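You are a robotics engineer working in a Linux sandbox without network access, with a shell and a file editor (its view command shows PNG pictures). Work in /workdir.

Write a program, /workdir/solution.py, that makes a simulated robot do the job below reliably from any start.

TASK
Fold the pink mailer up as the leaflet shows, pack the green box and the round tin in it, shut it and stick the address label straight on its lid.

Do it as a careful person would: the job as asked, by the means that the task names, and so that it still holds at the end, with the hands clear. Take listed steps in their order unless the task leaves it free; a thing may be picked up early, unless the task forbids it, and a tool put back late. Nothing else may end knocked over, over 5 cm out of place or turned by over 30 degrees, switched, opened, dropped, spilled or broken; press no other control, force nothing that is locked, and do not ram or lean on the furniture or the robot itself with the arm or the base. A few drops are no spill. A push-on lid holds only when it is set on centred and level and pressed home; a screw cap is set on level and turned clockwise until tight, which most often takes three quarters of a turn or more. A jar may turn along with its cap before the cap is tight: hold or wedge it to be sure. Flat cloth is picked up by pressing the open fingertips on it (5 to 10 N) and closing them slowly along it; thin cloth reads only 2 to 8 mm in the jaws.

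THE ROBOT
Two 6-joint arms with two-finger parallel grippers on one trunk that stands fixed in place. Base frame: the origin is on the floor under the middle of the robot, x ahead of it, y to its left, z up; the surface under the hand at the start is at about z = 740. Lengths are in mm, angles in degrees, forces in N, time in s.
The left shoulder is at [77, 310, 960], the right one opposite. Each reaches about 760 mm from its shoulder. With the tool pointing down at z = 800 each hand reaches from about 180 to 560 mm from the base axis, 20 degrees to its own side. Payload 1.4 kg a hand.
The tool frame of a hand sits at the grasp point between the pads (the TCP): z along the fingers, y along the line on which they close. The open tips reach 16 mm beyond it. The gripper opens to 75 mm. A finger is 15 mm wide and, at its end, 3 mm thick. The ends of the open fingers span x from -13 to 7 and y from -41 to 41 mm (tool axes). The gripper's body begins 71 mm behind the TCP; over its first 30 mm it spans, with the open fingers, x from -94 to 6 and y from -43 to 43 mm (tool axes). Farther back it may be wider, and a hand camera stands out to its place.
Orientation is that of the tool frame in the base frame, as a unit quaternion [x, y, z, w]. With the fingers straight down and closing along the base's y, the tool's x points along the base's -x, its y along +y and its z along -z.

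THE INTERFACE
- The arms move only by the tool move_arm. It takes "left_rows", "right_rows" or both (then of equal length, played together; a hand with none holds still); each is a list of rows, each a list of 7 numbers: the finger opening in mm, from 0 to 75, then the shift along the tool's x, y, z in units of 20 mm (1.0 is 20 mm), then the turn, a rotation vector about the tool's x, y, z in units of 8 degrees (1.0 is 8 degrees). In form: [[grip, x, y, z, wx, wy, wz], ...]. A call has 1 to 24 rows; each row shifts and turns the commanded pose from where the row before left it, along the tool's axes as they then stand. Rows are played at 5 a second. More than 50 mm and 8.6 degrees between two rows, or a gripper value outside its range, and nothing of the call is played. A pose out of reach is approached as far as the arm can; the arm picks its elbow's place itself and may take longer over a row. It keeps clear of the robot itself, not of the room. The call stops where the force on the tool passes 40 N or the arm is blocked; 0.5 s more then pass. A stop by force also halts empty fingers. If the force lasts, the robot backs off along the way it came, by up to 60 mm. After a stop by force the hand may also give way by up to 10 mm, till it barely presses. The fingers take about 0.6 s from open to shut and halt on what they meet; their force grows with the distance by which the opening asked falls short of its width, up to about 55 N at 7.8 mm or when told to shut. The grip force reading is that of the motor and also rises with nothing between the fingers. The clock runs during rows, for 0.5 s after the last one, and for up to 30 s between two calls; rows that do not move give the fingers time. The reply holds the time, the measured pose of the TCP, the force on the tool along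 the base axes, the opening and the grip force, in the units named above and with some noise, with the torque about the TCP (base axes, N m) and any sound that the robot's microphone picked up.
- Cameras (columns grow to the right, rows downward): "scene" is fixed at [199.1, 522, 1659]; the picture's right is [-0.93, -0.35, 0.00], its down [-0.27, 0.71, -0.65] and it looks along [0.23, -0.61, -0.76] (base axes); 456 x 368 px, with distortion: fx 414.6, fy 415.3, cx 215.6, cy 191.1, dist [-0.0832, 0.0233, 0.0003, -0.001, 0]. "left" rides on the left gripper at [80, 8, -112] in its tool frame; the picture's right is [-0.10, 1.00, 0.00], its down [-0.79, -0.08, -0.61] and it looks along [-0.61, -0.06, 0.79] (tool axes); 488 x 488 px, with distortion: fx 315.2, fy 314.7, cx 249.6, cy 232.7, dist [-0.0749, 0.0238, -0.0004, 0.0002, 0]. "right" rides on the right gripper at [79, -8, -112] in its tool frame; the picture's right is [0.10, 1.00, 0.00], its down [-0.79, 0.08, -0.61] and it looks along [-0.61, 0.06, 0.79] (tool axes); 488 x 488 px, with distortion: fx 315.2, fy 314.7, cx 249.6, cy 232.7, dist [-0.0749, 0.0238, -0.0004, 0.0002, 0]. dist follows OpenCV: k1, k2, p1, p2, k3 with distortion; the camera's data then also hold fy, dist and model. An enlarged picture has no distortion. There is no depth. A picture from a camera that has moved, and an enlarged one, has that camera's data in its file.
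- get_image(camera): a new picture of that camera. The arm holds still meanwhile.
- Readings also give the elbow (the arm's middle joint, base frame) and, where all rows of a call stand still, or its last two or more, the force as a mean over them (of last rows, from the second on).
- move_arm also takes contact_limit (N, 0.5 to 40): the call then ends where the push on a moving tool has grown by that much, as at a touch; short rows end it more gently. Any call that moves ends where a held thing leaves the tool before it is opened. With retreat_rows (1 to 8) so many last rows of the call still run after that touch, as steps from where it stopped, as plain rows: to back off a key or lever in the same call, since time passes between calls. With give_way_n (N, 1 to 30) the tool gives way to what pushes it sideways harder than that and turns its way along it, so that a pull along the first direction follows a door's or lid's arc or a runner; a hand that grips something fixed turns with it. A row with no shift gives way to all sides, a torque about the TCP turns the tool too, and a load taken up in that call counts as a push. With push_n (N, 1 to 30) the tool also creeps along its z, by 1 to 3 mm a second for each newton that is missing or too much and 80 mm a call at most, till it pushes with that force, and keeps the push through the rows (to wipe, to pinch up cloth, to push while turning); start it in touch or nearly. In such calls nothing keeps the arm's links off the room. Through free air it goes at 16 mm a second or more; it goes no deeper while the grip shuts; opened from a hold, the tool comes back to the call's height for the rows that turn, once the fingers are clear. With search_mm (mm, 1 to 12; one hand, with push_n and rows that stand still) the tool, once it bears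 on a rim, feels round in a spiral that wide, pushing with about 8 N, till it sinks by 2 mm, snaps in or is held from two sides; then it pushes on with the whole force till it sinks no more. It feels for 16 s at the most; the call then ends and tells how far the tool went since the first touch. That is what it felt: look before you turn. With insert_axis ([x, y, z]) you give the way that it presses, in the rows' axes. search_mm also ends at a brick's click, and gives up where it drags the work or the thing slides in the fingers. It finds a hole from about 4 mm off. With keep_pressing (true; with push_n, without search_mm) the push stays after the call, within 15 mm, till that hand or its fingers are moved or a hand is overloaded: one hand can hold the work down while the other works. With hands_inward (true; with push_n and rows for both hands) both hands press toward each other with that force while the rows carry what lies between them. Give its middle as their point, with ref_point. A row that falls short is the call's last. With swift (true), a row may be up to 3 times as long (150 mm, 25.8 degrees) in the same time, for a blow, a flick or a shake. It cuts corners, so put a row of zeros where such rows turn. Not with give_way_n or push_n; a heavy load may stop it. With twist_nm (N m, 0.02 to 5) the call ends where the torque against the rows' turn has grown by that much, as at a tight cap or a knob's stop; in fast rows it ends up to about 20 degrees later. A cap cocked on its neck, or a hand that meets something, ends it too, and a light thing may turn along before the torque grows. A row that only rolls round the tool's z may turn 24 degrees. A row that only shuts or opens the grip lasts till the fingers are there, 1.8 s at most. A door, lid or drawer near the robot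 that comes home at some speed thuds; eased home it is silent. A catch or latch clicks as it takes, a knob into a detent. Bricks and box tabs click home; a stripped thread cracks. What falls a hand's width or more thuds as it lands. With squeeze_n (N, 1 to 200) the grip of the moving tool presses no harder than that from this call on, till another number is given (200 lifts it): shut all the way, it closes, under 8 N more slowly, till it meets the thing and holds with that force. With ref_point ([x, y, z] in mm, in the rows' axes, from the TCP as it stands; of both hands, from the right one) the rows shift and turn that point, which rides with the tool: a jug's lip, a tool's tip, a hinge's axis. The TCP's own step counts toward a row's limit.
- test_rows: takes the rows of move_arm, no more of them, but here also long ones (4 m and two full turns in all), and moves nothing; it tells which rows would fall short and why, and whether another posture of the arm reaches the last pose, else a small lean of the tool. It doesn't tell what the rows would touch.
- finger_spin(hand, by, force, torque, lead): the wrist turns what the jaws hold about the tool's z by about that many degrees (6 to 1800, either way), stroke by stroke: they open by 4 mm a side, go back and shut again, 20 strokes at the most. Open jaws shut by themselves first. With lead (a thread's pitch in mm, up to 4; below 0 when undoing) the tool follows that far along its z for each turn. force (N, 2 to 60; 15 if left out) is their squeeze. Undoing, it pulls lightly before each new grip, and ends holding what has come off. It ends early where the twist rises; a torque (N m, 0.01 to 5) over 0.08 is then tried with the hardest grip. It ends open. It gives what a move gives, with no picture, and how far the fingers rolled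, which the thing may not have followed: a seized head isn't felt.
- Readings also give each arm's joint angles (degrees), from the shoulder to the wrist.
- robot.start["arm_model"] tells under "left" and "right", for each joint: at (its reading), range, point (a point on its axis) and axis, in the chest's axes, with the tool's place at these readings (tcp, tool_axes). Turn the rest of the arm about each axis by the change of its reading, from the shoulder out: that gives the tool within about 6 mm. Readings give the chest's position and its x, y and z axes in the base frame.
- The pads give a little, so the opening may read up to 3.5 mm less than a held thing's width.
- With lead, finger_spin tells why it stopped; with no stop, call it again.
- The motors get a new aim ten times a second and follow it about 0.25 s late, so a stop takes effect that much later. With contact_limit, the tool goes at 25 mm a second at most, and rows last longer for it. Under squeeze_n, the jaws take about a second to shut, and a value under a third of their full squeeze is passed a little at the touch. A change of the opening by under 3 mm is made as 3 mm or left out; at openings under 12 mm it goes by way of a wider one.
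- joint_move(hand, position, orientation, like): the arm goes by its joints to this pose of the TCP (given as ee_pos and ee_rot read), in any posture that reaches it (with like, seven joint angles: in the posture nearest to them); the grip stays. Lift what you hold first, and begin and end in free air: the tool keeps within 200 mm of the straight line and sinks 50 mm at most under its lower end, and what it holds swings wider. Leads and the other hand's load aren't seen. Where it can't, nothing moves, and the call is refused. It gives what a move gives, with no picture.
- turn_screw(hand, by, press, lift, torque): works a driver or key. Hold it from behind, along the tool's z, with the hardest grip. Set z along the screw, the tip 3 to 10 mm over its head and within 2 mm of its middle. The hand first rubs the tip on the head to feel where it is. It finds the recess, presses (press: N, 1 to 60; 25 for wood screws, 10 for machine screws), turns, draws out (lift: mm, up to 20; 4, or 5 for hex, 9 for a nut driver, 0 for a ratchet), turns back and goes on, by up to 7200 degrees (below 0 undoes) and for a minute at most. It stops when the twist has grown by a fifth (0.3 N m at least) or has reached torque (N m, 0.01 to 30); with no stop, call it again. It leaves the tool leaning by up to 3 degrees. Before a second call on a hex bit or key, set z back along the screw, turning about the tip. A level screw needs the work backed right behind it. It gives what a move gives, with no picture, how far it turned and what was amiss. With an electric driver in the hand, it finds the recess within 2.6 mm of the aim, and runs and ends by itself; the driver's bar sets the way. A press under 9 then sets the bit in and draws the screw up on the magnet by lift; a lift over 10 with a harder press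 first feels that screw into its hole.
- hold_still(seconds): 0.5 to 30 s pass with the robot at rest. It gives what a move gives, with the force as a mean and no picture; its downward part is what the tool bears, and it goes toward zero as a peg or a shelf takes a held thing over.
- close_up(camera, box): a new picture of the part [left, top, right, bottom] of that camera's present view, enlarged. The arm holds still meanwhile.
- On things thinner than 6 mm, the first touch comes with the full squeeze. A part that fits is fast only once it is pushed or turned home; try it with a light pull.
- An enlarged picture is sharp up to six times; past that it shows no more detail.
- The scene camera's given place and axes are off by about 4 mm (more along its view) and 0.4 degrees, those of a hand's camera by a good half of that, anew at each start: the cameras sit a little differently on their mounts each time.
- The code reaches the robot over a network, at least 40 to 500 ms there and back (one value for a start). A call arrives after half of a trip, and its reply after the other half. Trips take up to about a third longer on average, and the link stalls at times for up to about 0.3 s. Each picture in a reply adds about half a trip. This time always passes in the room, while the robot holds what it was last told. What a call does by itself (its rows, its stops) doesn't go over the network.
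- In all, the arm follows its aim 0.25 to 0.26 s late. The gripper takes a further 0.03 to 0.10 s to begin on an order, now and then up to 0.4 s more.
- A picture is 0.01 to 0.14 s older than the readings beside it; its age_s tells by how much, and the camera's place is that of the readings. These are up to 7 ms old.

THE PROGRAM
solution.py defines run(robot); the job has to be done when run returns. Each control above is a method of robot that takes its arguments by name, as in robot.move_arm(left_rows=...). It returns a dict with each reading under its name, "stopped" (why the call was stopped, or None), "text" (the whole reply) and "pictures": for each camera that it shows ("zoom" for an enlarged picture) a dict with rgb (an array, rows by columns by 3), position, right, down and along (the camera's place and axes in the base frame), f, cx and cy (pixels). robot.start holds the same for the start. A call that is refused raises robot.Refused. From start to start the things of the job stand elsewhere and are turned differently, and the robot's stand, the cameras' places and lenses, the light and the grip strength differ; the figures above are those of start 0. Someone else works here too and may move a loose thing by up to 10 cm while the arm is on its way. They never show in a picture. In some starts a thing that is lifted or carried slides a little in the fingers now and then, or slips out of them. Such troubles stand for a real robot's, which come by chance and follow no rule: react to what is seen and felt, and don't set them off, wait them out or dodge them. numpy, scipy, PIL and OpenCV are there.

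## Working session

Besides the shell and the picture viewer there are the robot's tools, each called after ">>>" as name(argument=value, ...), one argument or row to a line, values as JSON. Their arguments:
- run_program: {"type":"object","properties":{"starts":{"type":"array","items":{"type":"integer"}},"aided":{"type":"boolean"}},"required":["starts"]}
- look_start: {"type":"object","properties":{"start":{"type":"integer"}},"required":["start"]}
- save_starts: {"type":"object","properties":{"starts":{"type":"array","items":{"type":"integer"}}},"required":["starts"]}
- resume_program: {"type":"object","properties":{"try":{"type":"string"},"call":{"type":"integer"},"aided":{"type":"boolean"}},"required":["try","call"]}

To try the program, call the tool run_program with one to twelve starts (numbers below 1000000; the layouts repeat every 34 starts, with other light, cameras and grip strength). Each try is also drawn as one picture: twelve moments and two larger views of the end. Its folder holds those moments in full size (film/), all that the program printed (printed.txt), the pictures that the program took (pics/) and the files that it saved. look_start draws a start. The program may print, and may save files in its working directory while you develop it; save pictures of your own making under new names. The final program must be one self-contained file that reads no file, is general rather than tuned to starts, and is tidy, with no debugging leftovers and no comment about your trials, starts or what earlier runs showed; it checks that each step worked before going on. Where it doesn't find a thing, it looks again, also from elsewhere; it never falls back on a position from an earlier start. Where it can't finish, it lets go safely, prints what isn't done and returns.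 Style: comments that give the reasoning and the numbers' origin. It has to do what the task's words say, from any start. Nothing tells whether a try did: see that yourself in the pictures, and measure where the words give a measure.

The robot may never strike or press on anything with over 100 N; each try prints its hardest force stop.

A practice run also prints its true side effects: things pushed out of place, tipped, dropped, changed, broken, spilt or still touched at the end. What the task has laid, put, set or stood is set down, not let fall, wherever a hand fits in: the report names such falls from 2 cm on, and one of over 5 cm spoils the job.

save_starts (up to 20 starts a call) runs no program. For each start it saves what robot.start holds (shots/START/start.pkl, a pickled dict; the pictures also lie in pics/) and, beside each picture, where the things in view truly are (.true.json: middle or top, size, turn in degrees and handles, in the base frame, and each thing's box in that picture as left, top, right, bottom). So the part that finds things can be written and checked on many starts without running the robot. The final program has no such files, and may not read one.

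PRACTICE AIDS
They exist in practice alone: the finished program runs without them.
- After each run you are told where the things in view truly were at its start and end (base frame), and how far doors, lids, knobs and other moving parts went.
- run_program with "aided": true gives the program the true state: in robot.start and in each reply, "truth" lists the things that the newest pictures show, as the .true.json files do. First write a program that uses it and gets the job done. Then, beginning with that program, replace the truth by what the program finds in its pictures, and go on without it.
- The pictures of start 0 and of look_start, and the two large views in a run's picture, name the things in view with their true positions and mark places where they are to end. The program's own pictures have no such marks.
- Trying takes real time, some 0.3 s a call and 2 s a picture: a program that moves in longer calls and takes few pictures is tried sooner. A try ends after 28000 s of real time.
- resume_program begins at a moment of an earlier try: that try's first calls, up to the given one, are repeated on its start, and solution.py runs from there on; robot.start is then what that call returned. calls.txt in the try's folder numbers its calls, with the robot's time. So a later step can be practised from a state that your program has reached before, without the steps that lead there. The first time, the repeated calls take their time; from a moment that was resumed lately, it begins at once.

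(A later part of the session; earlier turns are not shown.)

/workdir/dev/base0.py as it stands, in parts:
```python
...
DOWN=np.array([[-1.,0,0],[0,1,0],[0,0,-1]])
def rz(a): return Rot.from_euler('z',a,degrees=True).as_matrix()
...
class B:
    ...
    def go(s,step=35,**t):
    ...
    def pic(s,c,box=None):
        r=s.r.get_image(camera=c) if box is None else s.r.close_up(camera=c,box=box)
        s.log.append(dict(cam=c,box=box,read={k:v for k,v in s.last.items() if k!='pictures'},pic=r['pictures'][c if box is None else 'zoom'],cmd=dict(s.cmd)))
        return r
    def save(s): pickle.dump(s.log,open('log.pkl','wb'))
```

View /workdir/tmp/rect.png

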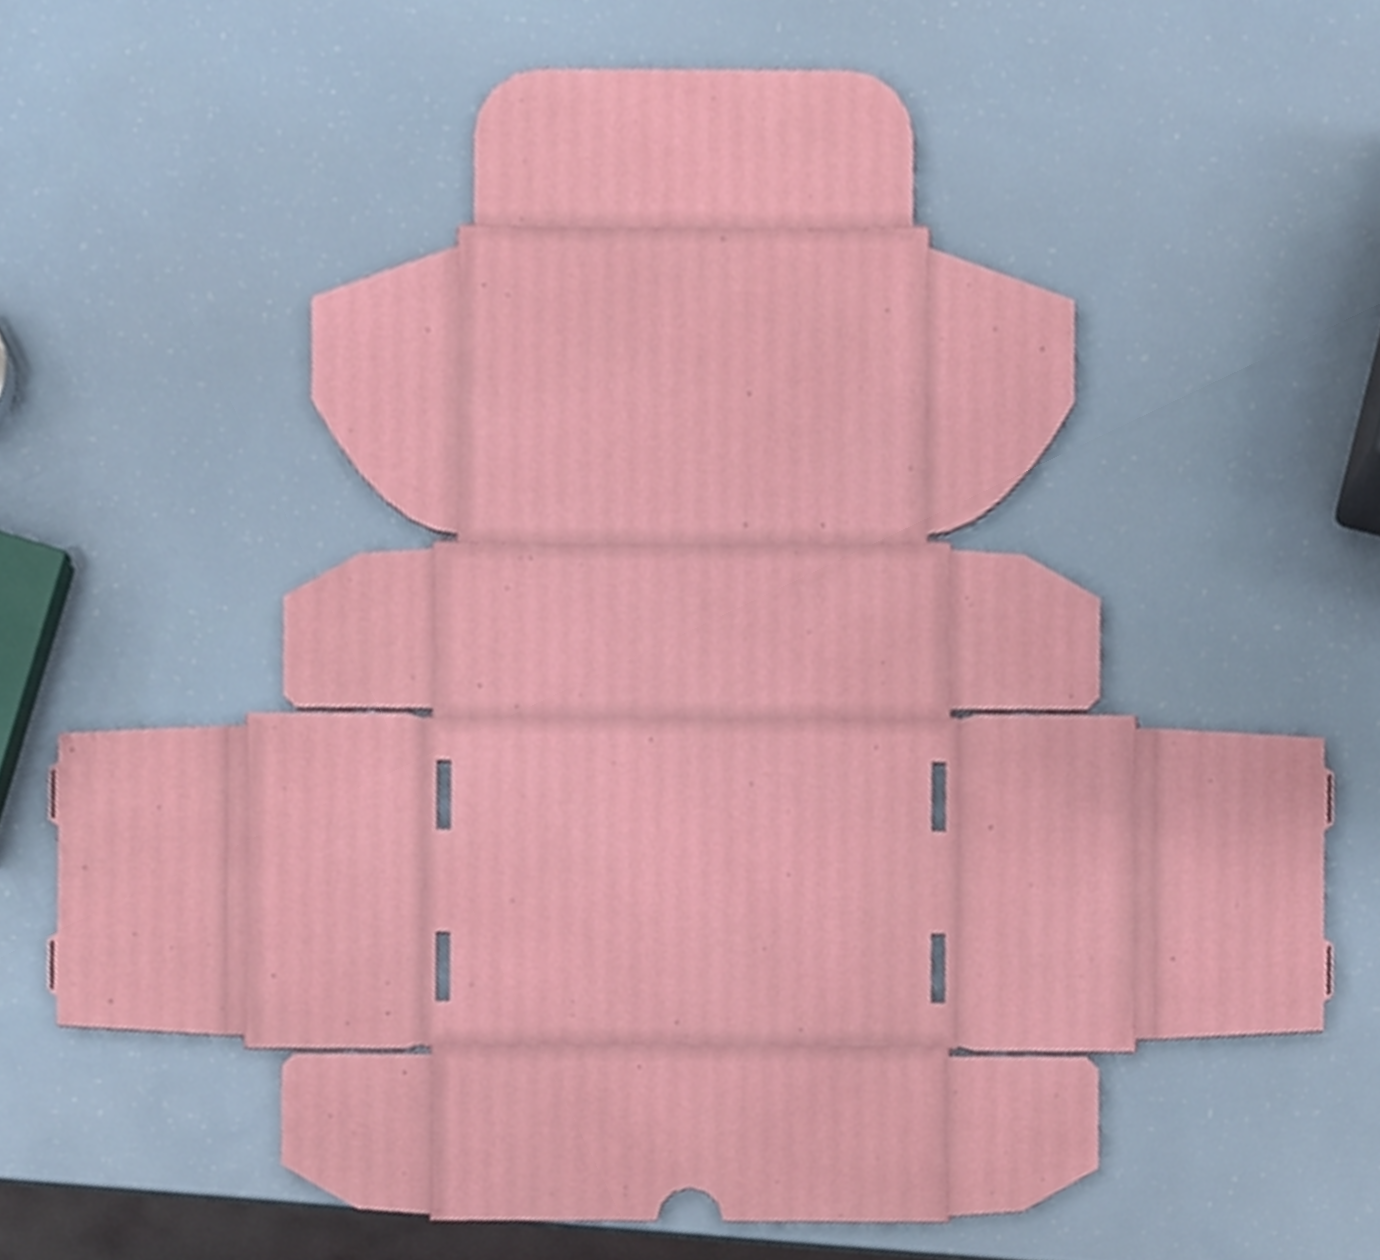

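```bash
cd /workdir; cat > dev/kin0.py <<'E'
class Kin:
    """Six-joint chain from robot.start['arm_model'] (the list's third joint is a dummy)."""
    USED=[0,1,3,4,5,6]
    def __init__(s,start,h):
        m=start['arm_model'][h]; c=np.array(start['chest position'],float)
        s.at=np.array(m['at'])[s.USED]; s.lim=np.array(m['range'])[s.USED]
        s.pt=np.array(m['point'])[s.USED]+c
        ax=np.array(m['axis'])[s.USED]; s.ax=ax/np.linalg.norm(ax,axis=1)[:,None]
        s.tcp=np.array(m['tcp'])+c; s.R=Rot.from_matrix(np.array(m['tool_axes']).T).as_matrix()
        s.K=[np.array([[0,-a[2],a[1]],[a[2],0,-a[0]],[-a[1],a[0],0]]) for a in s.ax]
    def fk(s,q):
        R=np.eye(3); t=np.zeros(3); P=[]; A=[]
        for i,d in enumerate(np.radians(q-s.at)):
            P.append(R@s.pt[i]+t); A.append(R@s.ax[i])
            Q=np.eye(3)+np.sin(d)*s.K[i]+(1-np.cos(d))*s.K[i]@s.K[i]
            t=t+R@(s.pt[i]-Q@s.pt[i]); R=R@Q
        return R@s.tcp+t,R@s.R,np.array(P),np.array(A)
    def ik(s,p,R,q0):
        q=np.array(q0,float)
        for it in range(60):
            p1,R1,P,A=s.fk(q)
            e=np.r_[p-p1,200*Rot.from_matrix(R@R1.T).as_rotvec()]
            if np.abs(e).max()<0.02: break
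            J=np.vstack([np.cross(A,p1-P).T,200*A.T])
            d=np.degrees(np.linalg.solve(J.T@J+25*np.eye(6),J.T@e))
            q=q+d*min(1,20/np.abs(d).max())
        ok=np.abs(e).max()<0.5
        return q,(min((q-s.lim[:,0]).min(),(s.lim[:,1]-q).min()) if ok else -999)
E
cat > tmp/t.py <<'E'
exec(open('dev/base0.py').read()); exec(open('dev/kin0.py').read())
st=pickle.load(open('shots/14/start.pkl','rb')); L=pickle.load(open('runs/004_start14/log.pkl','rb'))
for l in L[6:]:
    h=l['cam']; k=Kin(st,h); q=np.array(l['read'][h+'_joint angles'])[Kin.USED]
    p,R,P,A=k.fk(q); Q=Rot.from_quat(l['read'][h+'_ee_rot']).as_matrix()
    c=l['pic']; C=np.array([c['right'],c['down'],c['along']]).T
    print(p-l['read'][h+'_ee_pos'],np.degrees(Rot.from_matrix(R@Q.T).as_rotvec()), Q.T@(c['position']-l['read'][h+'_ee_pos']), np.round(Q.T@C,3).ravel().tolist())
E
python3 tmp/t.py
cat dev/base0.py dev/kin0.py > solution.py; cat >> solution.py <<'E'
def run(robot):
    b=B(robot); rng=np.random.default_rng(1)
    m=[t for t in robot.start['truth'] if t['name']=='pink mailer'][0]; c=np.array(m['centre'])
    park={'left':([260,400,980],DOWN,75),'right':([260,-400,980],DOWN,75)}
    b.go(**park); b.pic('scene')
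    for h,sg in(('right',1),('left',-1)):
        k=Kin(robot.start,h); n=0
        while n<22:
            q0=np.array(b.last[h+'_joint angles'])[Kin.USED]
            p=c+[rng.uniform(-90,130),rng.uniform(-140,140),rng.uniform(70,190)]
            R=Rot.from_rotvec(np.r_[rng.uniform(-40,40,2),0],degrees=True).as_matrix()@rz(sg*rng.uniform(-40,120))@DOWN
            cam=p+R@[80,0,-112]; al=R@[-.45,0,.89]; hit=cam+al*(743-cam[2])/al[2]
            if al[2]>-.65 or np.linalg.norm(hit-c-[40,0,0])>110: continue
            p0,R0=b.cmd[h]; w=Rot.from_matrix(R0.T@R).as_rotvec(); q=q0; ok=True
            if np.linalg.norm(w)>2: continue
            for f in np.linspace(0,1,8)[1:]:
                q,mg=k.ik(p0+(p-p0)*f,R0@Rot.from_rotvec(w*f).as_matrix(),q)
                ok&=mg>4
            if not ok or k.fk(q)[2][4:,0].max()>560: continue
            b.go(**{h:(p,R,75)}); b.pic(h); n+=1
        b.go(**{h:(c+[0,-sg*100,200],DOWN,75)}); b.go(**{h:park[h]})
    b.save()
E
```

```text
[ 0.1 -0.5 -0.1] [-0.1  0.  -0. ] [  79.3   -7.5 -112.8] [0.096, -0.787, -0.61, 0.995, 0.077, 0.058, 0.001, -0.612, 0.791]
[-0.1 -0.1 -0.2] [-0.   0.1  0. ] [  79.1   -7.6 -112.2] [0.096, -0.787, -0.61, 0.995, 0.076, 0.058, 0.001, -0.612, 0.791]
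[ 0.3 -0.2  0.1] [ 0.1 -0.1 -0.1] [  79.7   -7.4 -112.5] [0.098, -0.786, -0.611, 0.995, 0.078, 0.06, 0.0, -0.614, 0.79]
[ 0.1 -0.1  0.1] [0.1 0.  0. ] [  79.1   -7.2 -112.7] [0.1, -0.787, -0.609, 0.995, 0.079, 0.061, 0.0, -0.612, 0.791]
[0.4 0.2 0.1] [0.1 0.  0.1] [  78.5   -7.6 -112.8] [0.1, -0.787, -0.608, 0.995, 0.081, 0.06, 0.002, -0.611, 0.791]
[-0.1 -0.5 -0.3] [-0.1  0.   0. ] [  78.8   -7.8 -112.2] [0.098, -0.787, -0.608, 0.995, 0.078, 0.059, 0.001, -0.611, 0.791]
[-0.3 -0.3 -0.2] [ 0.   0.  -0.1] [  78.8   -8.1 -112.3] [0.097, -0.788, -0.608, 0.995, 0.078, 0.058, 0.002, -0.611, 0.792]
[ 0.3 -0.1 -0.2] [ 0. -0.  0.] [  79.7    8.  -111. ] [-0.098, -0.788, -0.608, 0.995, -0.076, -0.062, 0.002, -0.611, 0.791]
[-0.2  0.2  0.2] [ 0.1  0.1 -0. ] [  79.8    8.  -111.1] [-0.101, -0.789, -0.607, 0.995, -0.079, -0.063, 0.002, -0.61, 0.792]
```

>>> run_program(
  starts=[14,5],
  aided=true,
)

```text
start 14: the program ran to its end; ended at 121 s after 94 calls; force stops 0; side effects: none; picture: runs/005_start14/film.png
truly, at the start (base frame, mm): pink mailer middle [321.0, -39.0, 741.0], turned -86.0 degrees; green box middle [362.0, 203.0, 749.0], turned -12.0 degrees; pink mailer inside top [325.0, -39.0, 743.0], turned -86.0 degrees; round tin middle [467.0, 218.0, 748.0], turned 32.0 degrees; address label middle [453.0, -302.0, 815.0], turned -99.0 degrees; pink mailer right outer wall middle [330.0, -156.0, 741.0], turned to -0.0 degrees (shut 90.0, open 0.0); pink mailer right wall top middle [332.0, -189.0, 741.0], turned to 0.0 degrees (shut 90.0, open 0.0); pink mailer right front ear middle [248.0, -154.0, 741.0], turned to -0.0 degrees (shut 90.0, open 0.0); pink mailer front wall middle [238.0, -46.0, 741.0], turned to 0.0 degrees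 (shut 90.0, open 0.0); pink mailer right back ear middle [410.0, -141.0, 741.0], turned to 0.0 degrees (shut 90.0, open 0.0); pink mailer right inner wall middle [335.0, -220.0, 741.0], turned to 0.0 degrees (shut 90.0, open 0.0); pink mailer back wall middle [404.0, -33.0, 741.0], turned to -0.0 degrees (shut 90.0, open 0.0); pink mailer right lid wing middle [493.0, -125.0, 741.0], turned to 0.0 degrees (shut 90.0, open 0.0); green lead middle [285.0, 428.0, 743.0]; pink mailer left outer wall middle [312.0, 78.0, 741.0], turned to -0.0 degrees (shut 90.0, open 0.0); pink mailer lid middle [485.0, -27.0, 741.0], turned to -0.0 degrees (shut 90.0, open 0.0)
truly, at the end (base frame, mm): pink mailer middle [321.0, -39.0, 741.0], turned -86.0 degrees; green box middle [362.0, 203.0, 749.0], turned -12.0 degrees; pink mailer inside top [325.0, -39.0, 743.0], turned -86.0 degrees; round tin middle [467.0, 218.0, 748.0], turned 32.0 degrees; address label middle [453.0, -302.0, 815.0], turned -99.0 degrees; green lead middle [285.0, 428.0, 743.0]; blue lead middle [365.0, 428.0, 743.0]; green plug middle [265.0, 561.0, 747.0], turned -12.0 degrees; green plug middle [305.0, 561.0, 747.0], turned -9.0 degrees; pink mailer right inner wall middle [335.0, -220.0, 741.0], turned to 0.0 degrees (shut 90.0, open 0.0); stylus stand middle [480.0, 460.0, 797.0], turned -90.0 degrees; earth block middle [480.0, 358.0, 760.0], turned -90.0 degrees; pink mailer right wall top middle [332.0, -189.0, 741.0], turned to 0.0 degrees (shut 90.0, open 0.0); label feeder middle [496.0, -309.0, 777.0], turned -99.0 degrees; pink mailer right front ear middle [248.0, -154.0, 741.0], turned to -0.0 degrees (shut 90.0, open 0.0); pink mailer right outer wall middle [330.0, -156.0, 741.0], turned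 to -0.0 degrees (shut 90.0, open 0.0)
truly, parts that move: pink mailer right outer wall turns from 90 (shut) to 0 (open) degrees: -0 at the start, -0 to -0 on the way, -0 at the end; pink mailer right wall top turns from 90 (shut) to 0 (open) degrees: 0 at the start, 0 to 0 on the way, 0 at the end; pink mailer right front ear turns from 90 (shut) to 0 (open) degrees: -0 at the start, -0 to -0 on the way, -0 at the end; pink mailer front wall turns from 90 (shut) to 0 (open) degrees: 0 at the start, 0 to 0 on the way, 0 at the end; pink mailer right back ear turns from 90 (shut) to 0 (open) degrees: 0 at the start, 0 to 0 on the way, 0 at the end; pink mailer right inner wall turns from 90 (shut) to 0 (open) degrees: 0 at the start, 0 to 0 on the way, 0 at the end; pink mailer back wall turns from 90 (shut) to 0 (open) degrees: -0 at the start, -0 to -0 on the way, -0 at the end; pink mailer right lid wing turns from 90 (shut) to 0 (open) degrees: 0 at the start, 0 to 0 on the way, 0 at the end
65.6, 49.3, 0.0, 59.0, 75.3, 116.9, 10.9] None 80.3 []
left cmd [316.2  67.7 851.1] err [-2.1  1.4 -1.3] [ 0.4  0.3 -0.3] F [5.4, -4.8, -1.1] J [38.5, 27.3, 0.0, 100.7, 49.4, 88.8, 26.2] None 82.5 []
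left cmd [283.4  -0.2 874.3] err [ 0.6 -0.1  1.4] [-0.3 -0.1 -0.2] F [-1.5, 3.6, -0.2] J [58.3, 24.7, 0.0, 98.2, 48.7, 111.9, 45.5] None 84.1 []
left cmd [332.5  44.7 889.7] err [ 0.1 -0.6  2.6] [ 0.1 -0.3 -0.1] F [-0.1, 0.6, 1.3] J [25.7, 17.5, 0.0, 114.6, 28.4, 58.3, 41.3] None 86.4 []
left cmd [321.3 -33.5 856.2] err [-0.1  0.6  2.9] [-0.2  0.4  0.1] F [-8.2, 8.6, -1.0] J [50.7, 56.3, 0.0, 50.3, 81.4, 78.0, -36.9] None 89.9 []
left cmd [423.7  72.4 929.7] err [-1.3  5.  -0.5] [0.5 0.3 0. ] F [7.4, -4.9, 1.4] J [33.8, 26.9, 0.0, 82.1, 61.9, 80.6, -84.4] None 91.9 []
left cmd [355.   28.1 924.3] err [-1.5 -0.4 -0.4] [ 0.6  0.1 -0.3] F [6.6, -4.0, 1.3] J [40.6, 23.0, 0.0, 89.0, 53.4, 75.4, -38.0] None 93.8 []
left cmd [340.6 -15.7 875.1] err [-2.1 -0.1  3. ] [ 0.3 -0.3 -0.7] F [-3.0, 1.5, 0.5] J [28.7, 57.5, 0.0, 65.1, 75.8, 40.3, 35.2] None 97.5 []
left cmd [372.6   7.7 913.5] err [-1.6 -0.  -1. ] [-0.1  0.4 -0.4] F [6.5, -3.1, 0.2] J [26.8, 26.9, 0.0, 97.7, 40.3, 58.8, 66.6] None 99.3 []
left cmd [352.7 -70.  889.9] err [-2.8  1.1  1.3] [-0.2 -0.2 -0.5] F [-3.6, 2.5, -0.9] J [41.4, 32.2, 0.0, 89.2, 41.5, 75.2, 82.8] None 100.8 []
left cmd [404.1   5.4 873.3] err [-2.6 -1.9  0.2] [ 0.3 -0.3  0. ] F [-6.1, 2.4, -0.9] J [25.4, 52.5, 0.0, 64.0, 69.3, 58.0, 62.9] None 102.2 []
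left cmd [281.3 -47.6 852.5] err [-2.6  1.  -1.7] [ 0.4  0.4 -0.6] F [-1.7, 2.5, 0.7] J [50.3, 14.1, 0.0, 132.1, -2.6, 86.5, 81.6] None 104.3 []
left cmd [277.  -36.2 849.4] err [-0.4  1.1  2.2] [-0.3  0.1  0.2] F [-2.7, 3.5, 0.0] J [58.1, 56.1, 0.0, 54.2, 81.4, 89.4, -11.4] None 108.0 []
left cmd [296.5  52.  880.6] err [ 0.2  1.  -1.3] [ 0.7 -0.1 -0.4] F [2.9, -2.3, 0.6] J [39.8, 22.5, 0.0, 101.0, 50.3, 78.4, 6.2] None 110.3 []
left cmd [354.  -74.7 892.3] err [-1.   1.2  2.9] [-0.3  0.2  0.1] F [-4.5, 5.1, -1.7] J [54.8, 52.5, 0.0, 47.0, 76.5, 85.5, -57.2] None 113.2 []
left cmd [316.8 -37.5 894.9] err [-0.9  0.1 -0.4] [ 0.5  0.4 -0.3] F [4.0, -7.4, -0.4] J [63.5, 26.1, 0.0, 96.4, 37.6, 109.7, -33.3] None 115.2 []
left cmd [321.  61. 941.] err [ 0.6 -0.5 -0.8] [ 0.5 -0.1 -0.5] F [3.1, -1.7, 0.2] J [38.3, 26.5, 0.0, 80.8, 72.9, 90.4, 38.0] None 118.6 []
left cmd [260 400 980] err [0.  5.5 1.2] [1.5 0.1 0.1] F [-1.4, -1.8, -1.1] J [-22.6, -1.8, 0.0, 106.1, 75.2, 91.4, -22.5] None 121.2 []

start 5: the program ran to its end; ended at 125 s after 94 calls; force stops 0; side effects: none; picture: runs/005_start5/film.png
truly, at the start (base frame, mm): pink mailer middle [338.0, -79.0, 741.0], turned -88.0 degrees; green box middle [502.0, 187.0, 749.0], turned -137.0 degrees; pink mailer inside top [342.0, -79.0, 743.0], turned -88.0 degrees; round tin middle [325.0, 218.0, 748.0], turned -100.0 degrees; address label middle [443.0, -295.0, 815.0], turned -103.0 degrees; pink mailer left front ear middle [252.0, 26.0, 741.0], turned to -0.0 degrees (shut 90.0, open 0.0); pink mailer left wall top middle [332.0, 70.0, 741.0], turned to 0.0 degrees (shut 90.0, open 0.0); pink mailer left inner wall middle [331.0, 102.0, 741.0], turned to 0.0 degrees (shut 90.0,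 open 0.0); pink mailer left outer wall middle [333.0, 38.0, 741.0], turned to -0.0 degrees (shut 90.0, open 0.0); pink mailer right front ear middle [260.0, -191.0, 741.0], turned to -0.0 degrees (shut 90.0, open 0.0); pink mailer right outer wall middle [342.0, -197.0, 741.0], turned to -0.0 degrees (shut 90.0, open 0.0); pink mailer front wall middle [255.0, -82.0, 741.0], turned to 0.0 degrees (shut 90.0, open 0.0); pink mailer right wall top middle [343.0, -229.0, 741.0], turned to 0.0 degrees (shut 90.0, open 0.0); pink mailer left back ear middle [415.0, 32.0, 741.0], turned to 0.0 degrees (shut 90.0, open 0.0); pink mailer right inner wall middle [344.0, -261.0, 741.0], turned to 0.0 degrees (shut 90.0, open 0.0); pink mailer right back ear middle [423.0, -185.0, 741.0], turned to 0.0 degrees (shut 90.0, open 0.0)
truly, at the end (base frame, mm): pink mailer middle [338.0, -79.0, 741.0], turned -88.0 degrees; pink mailer inside top [342.0, -79.0, 743.0], turned -88.0 degrees; round tin middle [325.0, 218.0, 748.0], turned -100.0 degrees; address label middle [443.0, -295.0, 815.0], turned -103.0 degrees; green lead middle [235.0, 428.0, 743.0]; blue lead middle [315.0, 428.0, 743.0]; green plug middle [255.0, 561.0, 747.0], turned -9.0 degrees; earth block middle [430.0, 358.0, 760.0], turned -90.0 degrees; blue plug middle [295.0, 551.0, 747.0], turned -174.0 degrees; stylus stand middle [430.0, 460.0, 797.0], turned -90.0 degrees; green plug middle [215.0, 561.0, 747.0], turned -12.0 degrees; pink mailer right inner wall middle [344.0, -261.0, 741.0], turned to 0.0 degrees (shut 90.0, open 0.0); pink mailer right wall top middle [343.0, -229.0, 741.0], turned to 0.0 degrees (shut 90.0, open 0.0); pink mailer right front ear middle [260.0, -191.0, 741.0], turned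 to -0.0 degrees (shut 90.0, open 0.0); label feeder middle [485.0, -305.0, 777.0], turned -103.0 degrees; pink mailer right outer wall middle [342.0, -197.0, 741.0], turned to -0.0 degrees (shut 90.0, open 0.0)
truly, parts that move: pink mailer left front ear turns from 90 (shut) to 0 (open) degrees: -0 at the start, -0 to -0 on the way, -0 at the end; pink mailer left wall top turns from 90 (shut) to 0 (open) degrees: 0 at the start, 0 to 0 on the way, 0 at the end; pink mailer left inner wall turns from 90 (shut) to 0 (open) degrees: 0 at the start, 0 to 0 on the way, 0 at the end; pink mailer left outer wall turns from 90 (shut) to 0 (open) degrees: -0 at the start, -0 to -0 on the way, -0 at the end; pink mailer right front ear turns from 90 (shut) to 0 (open) degrees: -0 at the start, -0 to -0 on the way, -0 at the end; pink mailer right outer wall turns from 90 (shut) to 0 (open) degrees: -0 at the start, -0 to -0 on the way, -0 at the end; pink mailer front wall turns from 90 (shut) to 0 (open) degrees: 0 at the start, 0 to 0 on the way, 0 at the end; pink mailer right wall top turns from 90 (shut) to 0 (open) degrees: 0 at the start, 0 to 0 on the way, 0 at the end
6, 29.8, 0.0, 89.9, 52.9, 77.8, 9.9] None 84.1 []
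left cmd [422.7 -24.5 832.2] err [-1.  -0.5  1.6] [-0.  -0.1 -0.3] F [-6.1, 3.2, 0.9] J [27.3, 49.1, 0.0, 79.8, 35.7, 54.8, 48.0] None 86.4 []
left cmd [426.8 -27.8 834.5] err [-1.8 -0.4 -3.2] [0.2 1.1 0.1] F [-1.3, 1.4, -0.2] J [32.6, 39.6, 0.0, 92.3, 21.4, 72.8, 47.3] None 88.0 []
left cmd [306.3 -29.8 930. ] err [ 0.4 -0.2 -0.4] [-0.3  0.4  0.4] F [-1.2, 2.4, -2.1] J [48.4, 36.4, 0.0, 68.0, 69.5, 78.1, 0.5] None 90.7 []
left cmd [384.5 -77.7 865.3] err [0.4 0.2 2. ] [-0.   0.1 -0.1] F [1.1, -0.8, 2.0] J [46.9, 35.8, 0.0, 85.5, 35.4, 97.1, 70.3] None 93.6 []
left cmd [429.4 -81.5 831.9] err [ 1.8 -2.8  3.8] [-0.7 -1.2  0.2] F [-5.3, 4.6, 0.5] J [40.6, 73.9, 0.0, 21.1, 72.2, 73.8, 5.4] None 96.0 []
left cmd [428.2  32.  816.8] err [ 1.3 -4.7  1.5] [-0.5  0.1  0.1] F [-2.3, 0.8, 1.8] J [41.7, 31.9, 0.0, 106.3, 15.2, 90.8, -63.8] None 98.8 []
left cmd [348.2  -4.9 880.9] err [-3.2  1.3 -5.7] [ 0.5  0.8 -0.2] F [-0.2, 0.8, -3.7] J [59.7, 23.4, 0.0, 108.2, 24.5, 113.3, -42.6] None 100.5 []
left cmd [272.8 -74.  865.2] err [ 0.5 -1.8  1.8] [-0.5 -0.4 -0.1] F [-2.4, 4.0, -1.9] J [61.0, 48.3, 0.0, 61.6, 68.2, 92.6, 4.1] None 103.0 []
left cmd [336.2   8.6 908.2] err [-1.5 -0.6 -3. ] [0.1 0.1 0.1] F [4.3, -3.0, 0.4] J [35.9, 30.9, 0.0, 85.3, 54.7, 61.7, -5.4] None 104.8 []
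left cmd [ 304.2 -155.8  823.1] err [-1.3  0.1 -1.3] [-0.4  0.4 -0.2] F [-6.0, 13.0, -1.2] J [63.3, 65.4, 0.0, 39.3, 64.7, 99.9, 22.3] None 106.8 []
left cmd [264.1 -16.9 824.3] err [ 0.3  0.8 -2. ] [ 0.5 -0.2  0.6] F [1.2, -4.3, 0.4] J [66.2, 21.7, 0.0, 120.0, 17.1, 100.0, -45.2] None 109.5 []
left cmd [300.8  17.  871.9] err [-1.6 -2.3  0.3] [-0.6 -0.1 -0.5] F [-4.3, 6.3, -0.1] J [57.6, 40.6, 0.0, 77.1, 69.8, 99.2, -31.6] None 111.5 []
left cmd [422.1   6.2 854.8] err [-0.6  0.  -1.3] [ 0.4 -0.   0.1] F [5.2, -7.1, -0.5] J [46.2, 33.0, 0.0, 94.7, 30.0, 97.1, -58.9] None 113.0 []
left cmd [340.8 -87.7 855.4] err [ 0.8  1.6 -1. ] [ 0.1 -0.3  0.1] F [3.6, -4.8, 1.3] J [51.8, 43.4, 0.0, 72.9, 49.0, 94.2, 42.4] None 116.2 []
left cmd [285.9 -61.6 883.8] err [-0.3 -0.7 -0.1] [-0.4  0.1  0.2] F [-5.7, 9.4, -2.1] J [61.2, 51.1, 0.0, 53.7, 78.3, 90.8, -28.3] None 119.2 []
left cmd [338.  21. 941.] err [-3.   0.9 -2.6] [ 0.1  0.3 -0.3] F [-1.1, 0.6, -1.3] J [41.0, 35.4, 0.0, 67.6, 77.4, 89.8, 40.7] None 122.4 []
left cmd [260 400 980] err [-1.9  2.3 -3. ] [ 0.8  0.  -0.1] F [-2.5, -0.6, -1.9] J [-22.5, -2.3, 0.0, 107.5, 74.5, 90.7, -22.5] None 125.4 []
```

```bash
cd /workdir; cat > tmp/mont.py <<'E'
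import sys,cv2,numpy as np
out,cols,w=sys.argv[1],int(sys.argv[2]),int(sys.argv[3]); fs=sys.argv[4:]
ims=[cv2.imread(f) for f in fs]; ims=[cv2.resize(i,(w,int(i.shape[0]*w/i.shape[1])),interpolation=cv2.INTER_AREA if w<i.shape[1] else cv2.INTER_CUBIC) for i in ims]
h=max(i.shape[0] for i in ims); ims=[cv2.copyMakeBorder(i,0,h-i.shape[0],0,0,0) for i in ims]
for i,f in zip(ims,fs): cv2.putText(i,f.split('/')[-1][:-4],(3,14),0,.5,(0,255,255),1)
while len(ims)%cols: ims.append(np.zeros_like(ims[0]))
cv2.imwrite(out,np.vstack([np.hstack(ims[r:r+cols]) for r in range(0,len(ims),cols)]))
E
python3 tmp/mont.py tmp/a.png 4 366 $(ls runs/005_start5/pics/*right.png | sed -n 2,7p) $(ls runs/005_start5/pics/*left.png | sed -n 2,7p)
```

```text
(no output)
```

View /workdir/tmp/a.png

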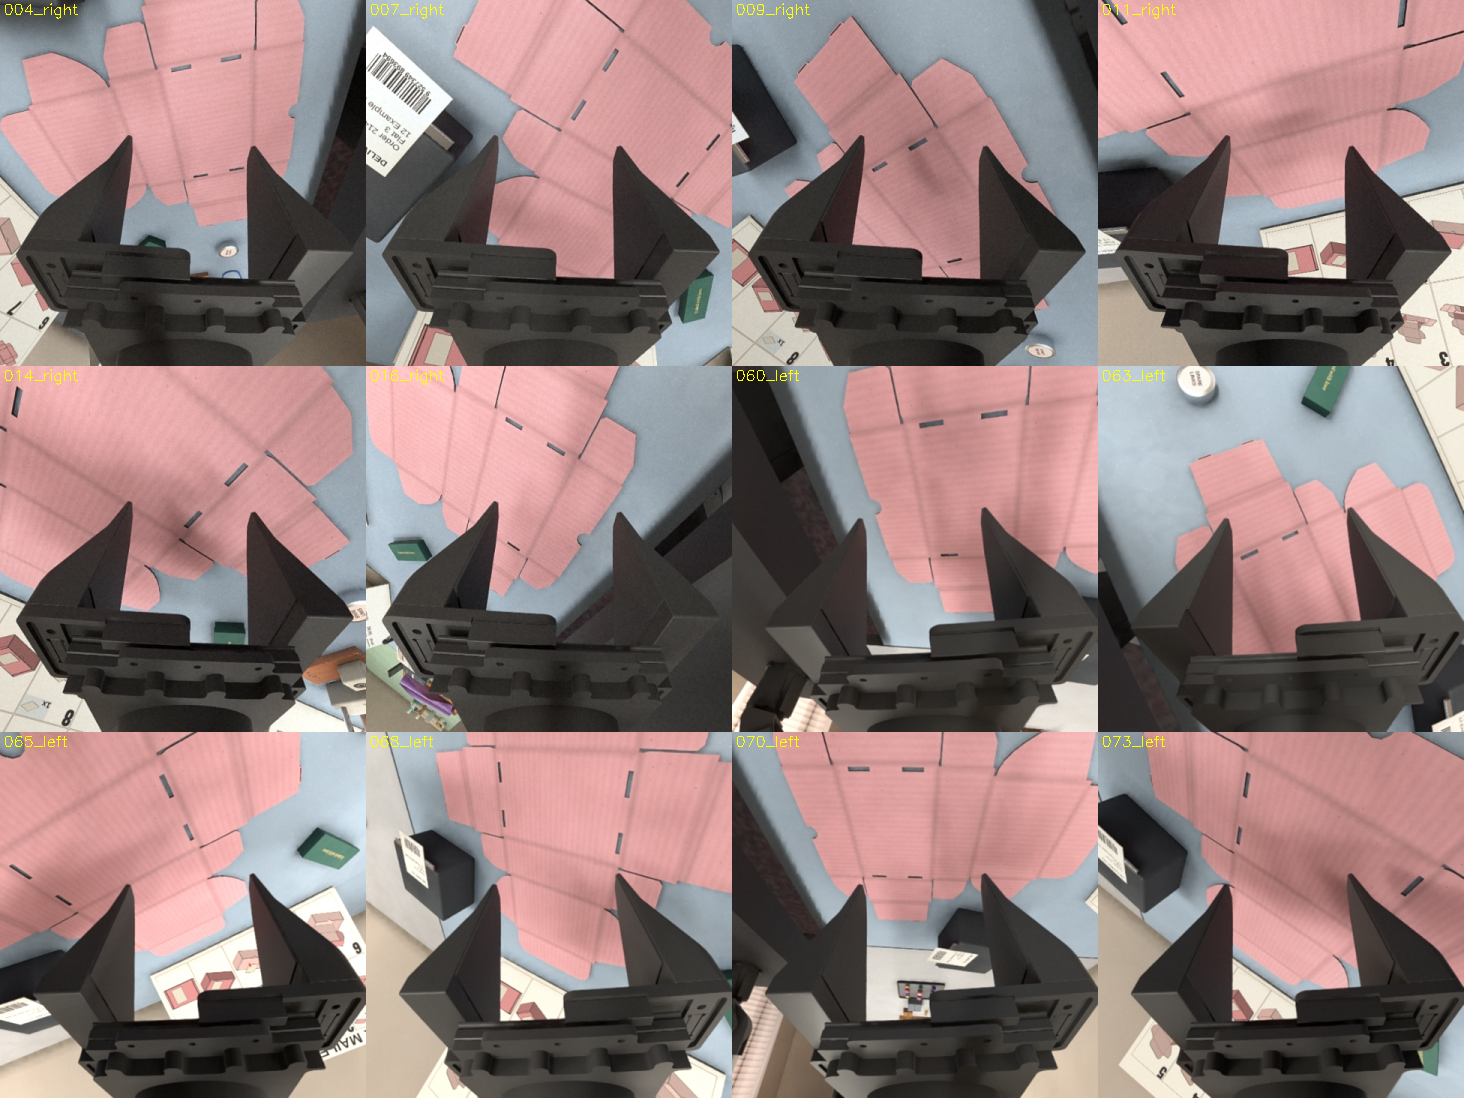

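```bash
cd /workdir; cat > dev/vis0.py <<'E'
from scipy.optimize import least_squares
from scipy.ndimage import map_coordinates
def arc(cu,cv,r,a0,a1,n): return [(cu+r*np.cos(a),cv+r*np.sin(a)) for a in np.radians(np.linspace(a0,a1,n))]
HALF=arc(-111.5,0,10,0,90,5)+[(-111.5,85.5),(-110.3,85.5),(-108.5,110.3),(-94.5,135),(-61,135),(-57,131),(-57,88),(-55.5,92),(-55.5,147),(-51.2,147),(-48.4,209.4),(-38,209.4),(-36,212.5),(-20,212.5),(-18,209.4),(18,209.4),(20,212.5),(36,212.5),(38,209.4),(48.4,209.4),(51.2,147),(55.5,147),(55.5,92),(57,88),(57,131),(61,135),(94.5,135),(108.5,110.3),(110.3,85.5),(111.8,85.5),(111.8,77.5),(114,77.5),(115.5,84),(119,92),(126,102),(136,110.5),(147,118.5),(159,126),(193,126),(209,77.5),(216,77.5),(216,72.5)]+arc(250,54,18.5,90,0,7)+[(268.5,0)]
OUT=np.array(HALF+[(u,-v) for u,v in HALF[-2:0:-1]])
SLOTS=[np.array([(a*17,b*79.6),(a*40,b*79.6),(a*40,b*84.4),(a*17,b*84.4)]) for a in(1,-1) for b in(1,-1)]
def samples(poly,step,hole=False,trim=2):
    P=[];N=[];I=[]
    ar=np.sum(poly[:,0]*np.roll(poly[:,1],-1)-poly[:,1]*np.roll(poly[:,0],-1)); sg=np.sign(ar)*(-1 if hole else 1)
    for i,(a,b) in enumerate(zip(poly,np.roll(poly,-1,0))):
        L=np.linalg.norm(b-a)
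        if L<4.5: continue
        d=(b-a)/L; n=max(1,int(L/step))
        for t in trim+(np.arange(n)+.5)/n*(L-2*trim): P.append(a+d*t);N.append(sg*np.array([d[1],-d[0]]));I.append(i)
    return np.array(P),np.array(N),np.array(I)
def proj(p,C,c,X):
    d=(X-c)@C; z=np.maximum(d[...,2],1e-3); x=d[...,0]/z; y=d[...,1]/z
    if 'dist' in p:
        k=p['dist']; r2=np.minimum(x*x+y*y,2); f=1+k[0]*r2+k[1]*r2*r2
        x,y=x*f+2*k[2]*x*y+k[3]*(r2+2*x*x), y*f+k[2]*(r2+2*y*y)+2*k[3]*x*y
    return np.stack([p['f']*x+p['cx'],p.get('fy',p['f'])*y+p['cy']],-1)
def cam(p): return Rot.from_matrix(np.array([p['right'],p['down'],p['along']]).T).as_matrix(),np.array(p['position'],float)
def pinkness(rgb):
    f=rgb.astype('f4'); return f[...,0]-f[...,1]
E
cat > tmp/cal.py <<'E'
import sys
for f in('base0','kin0','vis0'): exec(open(f'dev/{f}.py').read())
run,sn,o,yaw=sys.argv[1],sys.argv[2],np.array(eval(sys.argv[3])),float(sys.argv[4])
st=pickle.load(open(f'shots/{sn}/start.pkl','rb')); L=pickle.load(open(f'runs/{run}/log.pkl','rb'))
P,N,I=samples(OUT,5); keep=~((np.abs(np.abs(P[:,0])-56)<2)&(np.abs(P[:,1])<137))&~(np.abs(P[:,1])>211); P,N,I=P[keep],N[keep],I[keep]
nout=len(P)
for s in SLOTS:
    p,n,i=samples(s,5,True); P=np.vstack([P,p]);N=np.vstack([N,n]);I=np.r_[I,i+200]
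M=rz(yaw); X=np.c_[P,0*P[:,0]]@M.T+o; NX=np.c_[N,0*P[:,0]]@M.T
res=[]; segs={}
for j,l in enumerate(L):
    p=l['pic']; C0,c0=cam(p); pk=pinkness(p['rgb']); H,W=pk.shape
    lvl=np.percentile(pk[pk>25],60); mask=(pk>lvl*.45)
    dark=cv2.erode((p['rgb'].max(2)<90).astype('u1'),np.ones((7,7),'u1')); dark=cv2.dilate(dark,np.ones((13,13),'u1'))
    def pose(x): return Rot.from_rotvec(x[:3],degrees=True).as_matrix()@C0,c0+x[3:]
    sm=cv2.GaussianBlur(mask.astype('f4'),(0,0),2)
    def score(x):
        C,c=pose(x); a=proj(p,C,c,X[:nout:2]-4*NX[:nout:2]); b=proj(p,C,c,X[:nout:2]+4*NX[:nout:2])
        return (map_coordinates(sm,a.T[::-1],order=0)-map_coordinates(sm,b.T[::-1],order=0,cval=1)).clip(0).sum()
    g=np.arange(-7,7.1,1.4); cand=[np.r_[C0@[a,b,c],0,0,0] for a in g for b in g for c in(-4,0,4)]
    x=max(cand,key=score)
    for rng in(14,10,6,4,2.5,2):
        C,c=pose(x); a=proj(p,C,c,X); t=proj(p,C,c,X+np.cross([0,0,1],NX))-a; n=np.c_[t[:,1],-t[:,0]]; n/=np.linalg.norm(n,axis=1)[:,None]
        n*=np.sign(((proj(p,C,c,X+NX)-a)*n).sum(1))[:,None]
        ts=np.arange(-rng-1,rng+1.01,.25); pts=a[:,None]+ts[None,:,None]*n[:,None]
        v=map_coordinates(p['rgb'][...,0].astype('f4')*.5+pk,pts.reshape(-1,2).T[::-1],order=1).reshape(len(a),-1)
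        gr=v[:,:-8]-v[:,8:]; k=gr.argmax(1); gm=gr.max(1)
        w=np.clip(gr-.6*gm[:,None],0,None)*(np.abs(np.arange(gr.shape[1])[None]-k[:,None])<8); d=(w*ts[4:-4]).sum(1)/(w.sum(1)+1e-6)
        ok=(gm>25)&(a.min(1)>3)&(a[:,0]<W-4)&(a[:,1]<H-4)&(map_coordinates(dark,a.T[::-1],order=0)==0)&(map_coordinates(sm,(a-3*n).T[::-1],order=1)>.4)
        tgt=a+d[:,None]*n
        def r(x):
            C,c=pose(x); return np.r_[((proj(p,C,c,X[ok])-tgt[ok])*n[ok]).sum(1),x[:3]/20,x[3:]/60]
        s=least_squares(r,x,loss='cauchy',f_scale=rng/5); x=s.x
    e=r(x)[:-6]; cov=np.linalg.inv(s.jac.T@s.jac)*.1
    for i,ee,sc in zip(I[ok],e,np.linalg.norm(proj(p,C,c,X+NX)-a,axis=1)[ok]):
        if abs(ee)<2.5: segs.setdefault(i,[]).append(-ee/sc)
    C,c=pose(x); h=l['cam']
    if h!='scene':
        tp=np.array(l['read'][h+'_ee_pos']); dp=c+C@C0.T@(tp-c0)-tp
        res.append(dict(h=h,x=x,C=C,c=c,C0=C0,c0=c0,read=l['read'],cov=cov,n=ok.sum(),e=np.median(abs(e)),X=X[ok],tgt=tgt[ok],nn=n[ok],pic={k:v for k,v in p.items() if k!='rgb'}))
    else: dp=0
    if j%3==0: print(h,ok.sum(),'%.2f'%np.median(abs(e)),x[:3],'cam',x[3:],'tcp',dp,'sd',np.sqrt(np.diag(cov))[3:])
n=len(HALF)
print([(int(i),tuple(OUT[i].round(1).tolist()),round(float(np.median(segs[i]+segs.get(len(OUT)-1-i,[]))),2)) for i in sorted(segs) if i<n-1], [(int(i),round(float(np.median(segs[i])),2)) for i in sorted(segs) if i>=200])
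pickle.dump(res,open(f'tmp/res{sn}.pkl','wb'))
E
python3 tmp/cal.py 005_start14 14 "[321,-39.2,742.8]" 4.4; python3 tmp/cal.py 005_start5 5 "[338,-79.3,742.8]" 2.2
```

```text
scene 281 0.67 [-0. -0. -0.] cam [ 0. -0.  0.] tcp 0 sd [6.  7.7 2.4]
right 151 0.22 [-1.6 -0.3  2.9] cam [ 6.7 -1.5 -1.3] tcp [ 5.5 -1.2 -1.9] sd [0.2 0.2 0.3]
right 175 0.13 [-2.5 -1.4  2.5] cam [4.3 5.  2.5] tcp [ 3.4  0.8 -0.6] sd [0.2 0.2 0.3]
right 170 0.17 [-0.1 -2.2  2.7] cam [ 1.7 -0.8 -7.5] tcp [ 0.7  0.8 -6.2] sd [0.1 0.1 0.2]
right 192 0.17 [-1.9 -0.3  2.8] cam [ 5.4  5.7 -2.4] tcp [ 4.2  2.7 -3.5] sd [0.2 0.4 0.2]
right 131 0.17 [-1.7 -1.4  2.9] cam [ 7.  -0.8 -1.8] tcp [ 4.4 -1.7 -3.8] sd [0.2 0.2 0.2]
right 116 0.18 [-1.1 -0.9  3.2] cam [-1.  -4.3 -6. ] tcp [ 1.4 -2.9 -4.7] sd [0.3 0.3 0.3]
right 156 0.23 [-0.5 -0.9  3.1] cam [ 5.4 -2.6 -5.3] tcp [ 4.8 -1.6 -5.1] sd [0.3 0.4 0.3]
left 99 0.20 [-1.1  1.4  2.3] cam [-5.8  2.7 -5.9] tcp [-4.7 -0.1 -3.7] sd [0.5 0.3 0.4]
left 129 0.21 [-1.3  0.9  2.1] cam [-5.   0.3 -4.7] tcp [-2.9 -2.8 -2. ] sd [0.4 0.3 0.5]
left 167 0.18 [-1.8  0.7  1.9] cam [-0.2 -1.6 -0.9] tcp [-0.5 -2.5 -0.8] sd [0.1 0.2 0.1]
left 88 0.14 [-1.2  1.1  2.5] cam [-4.3  1.1 -6.2] tcp [-2.6 -2.3 -3.9] sd [1.  0.3 0.5]
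left 103 0.13 [-1.2  0.3  2.2] cam [ 2.4  1.5 -0.6] tcp [ 4.5 -0.9  0.8] sd [0.6 0.3 0.4]
left 140 0.18 [-1.5  0.5  2.4] cam [6.4 4.1 0.8] tcp [6.  1.6 1. ] sd [0.3 0.5 0.3]
left 195 0.21 [-1.6  1.   1.8] cam [-2.3 -1.6 -1.1] tcp [-1.6 -2.7  0.1] sd [0.2 0.2 0.2]
[(4, (-111.5, 10.0), 0.16), (7, (-108.5, 110.3), -0.35), (8, (-94.5, 135.0), 0.11), (9, (-61.0, 135.0), -0.09), (12, (-55.5, 92.0), -0.12), (14, (-51.2, 147.0), 0.09), (15, (-48.4, 209.4), 0.03), (19, (-18.0, 209.4), -0.03), (23, (38.0, 209.4), -0.06), (24, (48.4, 209.4), 0.17), (26, (55.5, 147.0), 0.06), (29, (57.0, 131.0), -0.39), (30, (61.0, 135.0), 0.01), (31, (94.5, 135.0), -0.27), (32, (108.5, 110.3), -0.18), (34, (111.8, 85.5), 0.4), (36, (114.0, 77.5), -0.79), (37, (115.5, 84.0), -0.13), (38, (119.0, 92.0), 0.0), (39, (126.0, 102.0), 0.08), (40, (136.0, 110.5), 0.3), (41, (147.0, 118.5), 0.14), (42, (159.0, 126.0), 0.05), (43, (193.0, 126.0), 0.52), (44, (209.0, 77.5), 0.31), (45, (216.0, 77.5), 0.49), (46, (216.0, 72.5), 0.06), (47, (250.0, 72.5), -0.68), (48, (254.8, 71.9), -1.1), (49, (259.2, 70.0), -1.41), (50, (263.1, 67.1), -1.44), (51, (266.0, 63.2), -1.37), (52, (267.9, 58.8), -0.94), (53, (268.5, 54.0), -0.07)] [(200, -0.0), (201, 0.33), (202, 0.26), (203, -0.03)]
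scene 131 1.55 [ 0. -0. -0.] cam [0. 0. 0.] tcp 0 sd [19.  18.8 18.8]
right 134 0.21 [ 1.9  4.2 -3.1] cam [  3.9 -10.6   0.4] tcp [ -2.6 -10.4  -3.3] sd [0.3 0.3 0.3]
right 179 0.18 [ 1.2  4.9 -1. ] cam [  5.2 -11.9  -9.5] tcp [-2.8 -9.8 -8.8] sd [0.2 0.2 0.4]
right 174 0.15 [ 3.2  4.3 -1.5] cam [  6.5 -13.4  10.4] tcp [-0.7 -9.5  5.9] sd [0.1 0.3 0.2]
right 194 0.24 [ 2.2  4.3 -2.7] cam [ 3.5 -9.4  1.6] tcp [-1.7 -7.4  0.5] sd [0.2 0.2 0.3]
right 152 0.26 [ 1.   4.8 -2.1] cam [  7.8 -14.8  -9.6] tcp [ -0.7 -13.4 -10.2] sd [0.2 0.3 0.3]
right 224 0.15 [ 3.1  4.2 -1.5] cam [  5.  -11.8  10. ] tcp [-2.1 -8.6  3.9] sd [0.1 0.2 0.2]
right 178 0.18 [ 3.6  3.4 -2.9] cam [ 6.9 -8.1  7.8] tcp [ 0.3 -4.8  3.6] sd [0.2 0.2 0.1]
left 162 0.15 [ 6.4  2.8 -1.8] cam [24.3  3.1  5.6] tcp [17.6 16.3  2.6] sd [0.5 0.6 0.4]
left 204 0.17 [ 4.   2.4 -2.6] cam [14.3 13.  -2.2] tcp [  6.   18.4 -10.2] sd [0.3 0.2 0.2]
left 117 0.13 [ 2.6  2.5 -2.5] cam [ 9.2  8.1 -1.3] tcp [ 2.   9.8 -6.9] sd [0.2 0.2 0.3]
left 133 0.19 [ 5.4  3.  -2.7] cam [ 8.8 14.8 -9.4] tcp [  4.8  17.5 -14.4] sd [0.1 0.3 0.2]
left 230 0.21 [ 6.6  2.  -2.6] cam [19.4 10.4 -0.4] tcp [ 12.1  20.  -11.7] sd [0.2 0.1 0.2]
left 118 0.15 [ 6.2  2.1 -3. ] cam [18.1 18.3 -0.8] tcp [ 11.4  24.3 -10.4] sd [0.2 0.3 0.2]
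left 199 0.21 [ 5.2  2.9 -2.7] cam [16.8  9.3 -3.2] tcp [  7.4  18.1 -11.9] sd [0.1 0.1 0.1]
[(4, (-111.5, 10.0), 0.16), (6, (-110.3, 85.5), -0.48), (7, (-108.5, 110.3), -0.5), (8, (-94.5, 135.0), 0.06), (9, (-61.0, 135.0), -0.08), (12, (-55.5, 92.0), -0.17), (14, (-51.2, 147.0), 0.05), (15, (-48.4, 209.4), 0.04), (19, (-18.0, 209.4), -0.03), (23, (38.0, 209.4), -0.04), (24, (48.4, 209.4), 0.2), (26, (55.5, 147.0), 0.09), (29, (57.0, 131.0), -0.33), (30, (61.0, 135.0), 0.03), (31, (94.5, 135.0), -0.23), (32, (108.5, 110.3), -0.21), (34, (111.8, 85.5), 0.32), (36, (114.0, 77.5), -0.76), (37, (115.5, 84.0), -0.11), (38, (119.0, 92.0), -0.0), (39, (126.0, 102.0), 0.06), (40, (136.0, 110.5), 0.32), (41, (147.0, 118.5), 0.16), (42, (159.0, 126.0), 0.03), (43, (193.0, 126.0), 0.46), (44, (209.0, 77.5), 0.37), (45, (216.0, 77.5), 0.58), (46, (216.0, 72.5), 0.1), (47, (250.0, 72.5), -0.73), (48, (254.8, 71.9), -1.1), (49, (259.2, 70.0), -1.32), (50, (263.1, 67.1), -1.36), (51, (266.0, 63.2), -1.26), (52, (267.9, 58.8), -0.81), (53, (268.5, 54.0), -0.04)] [(200, -0.0), (201, 0.34), (202, 0.27), (203, -0.04)]
```

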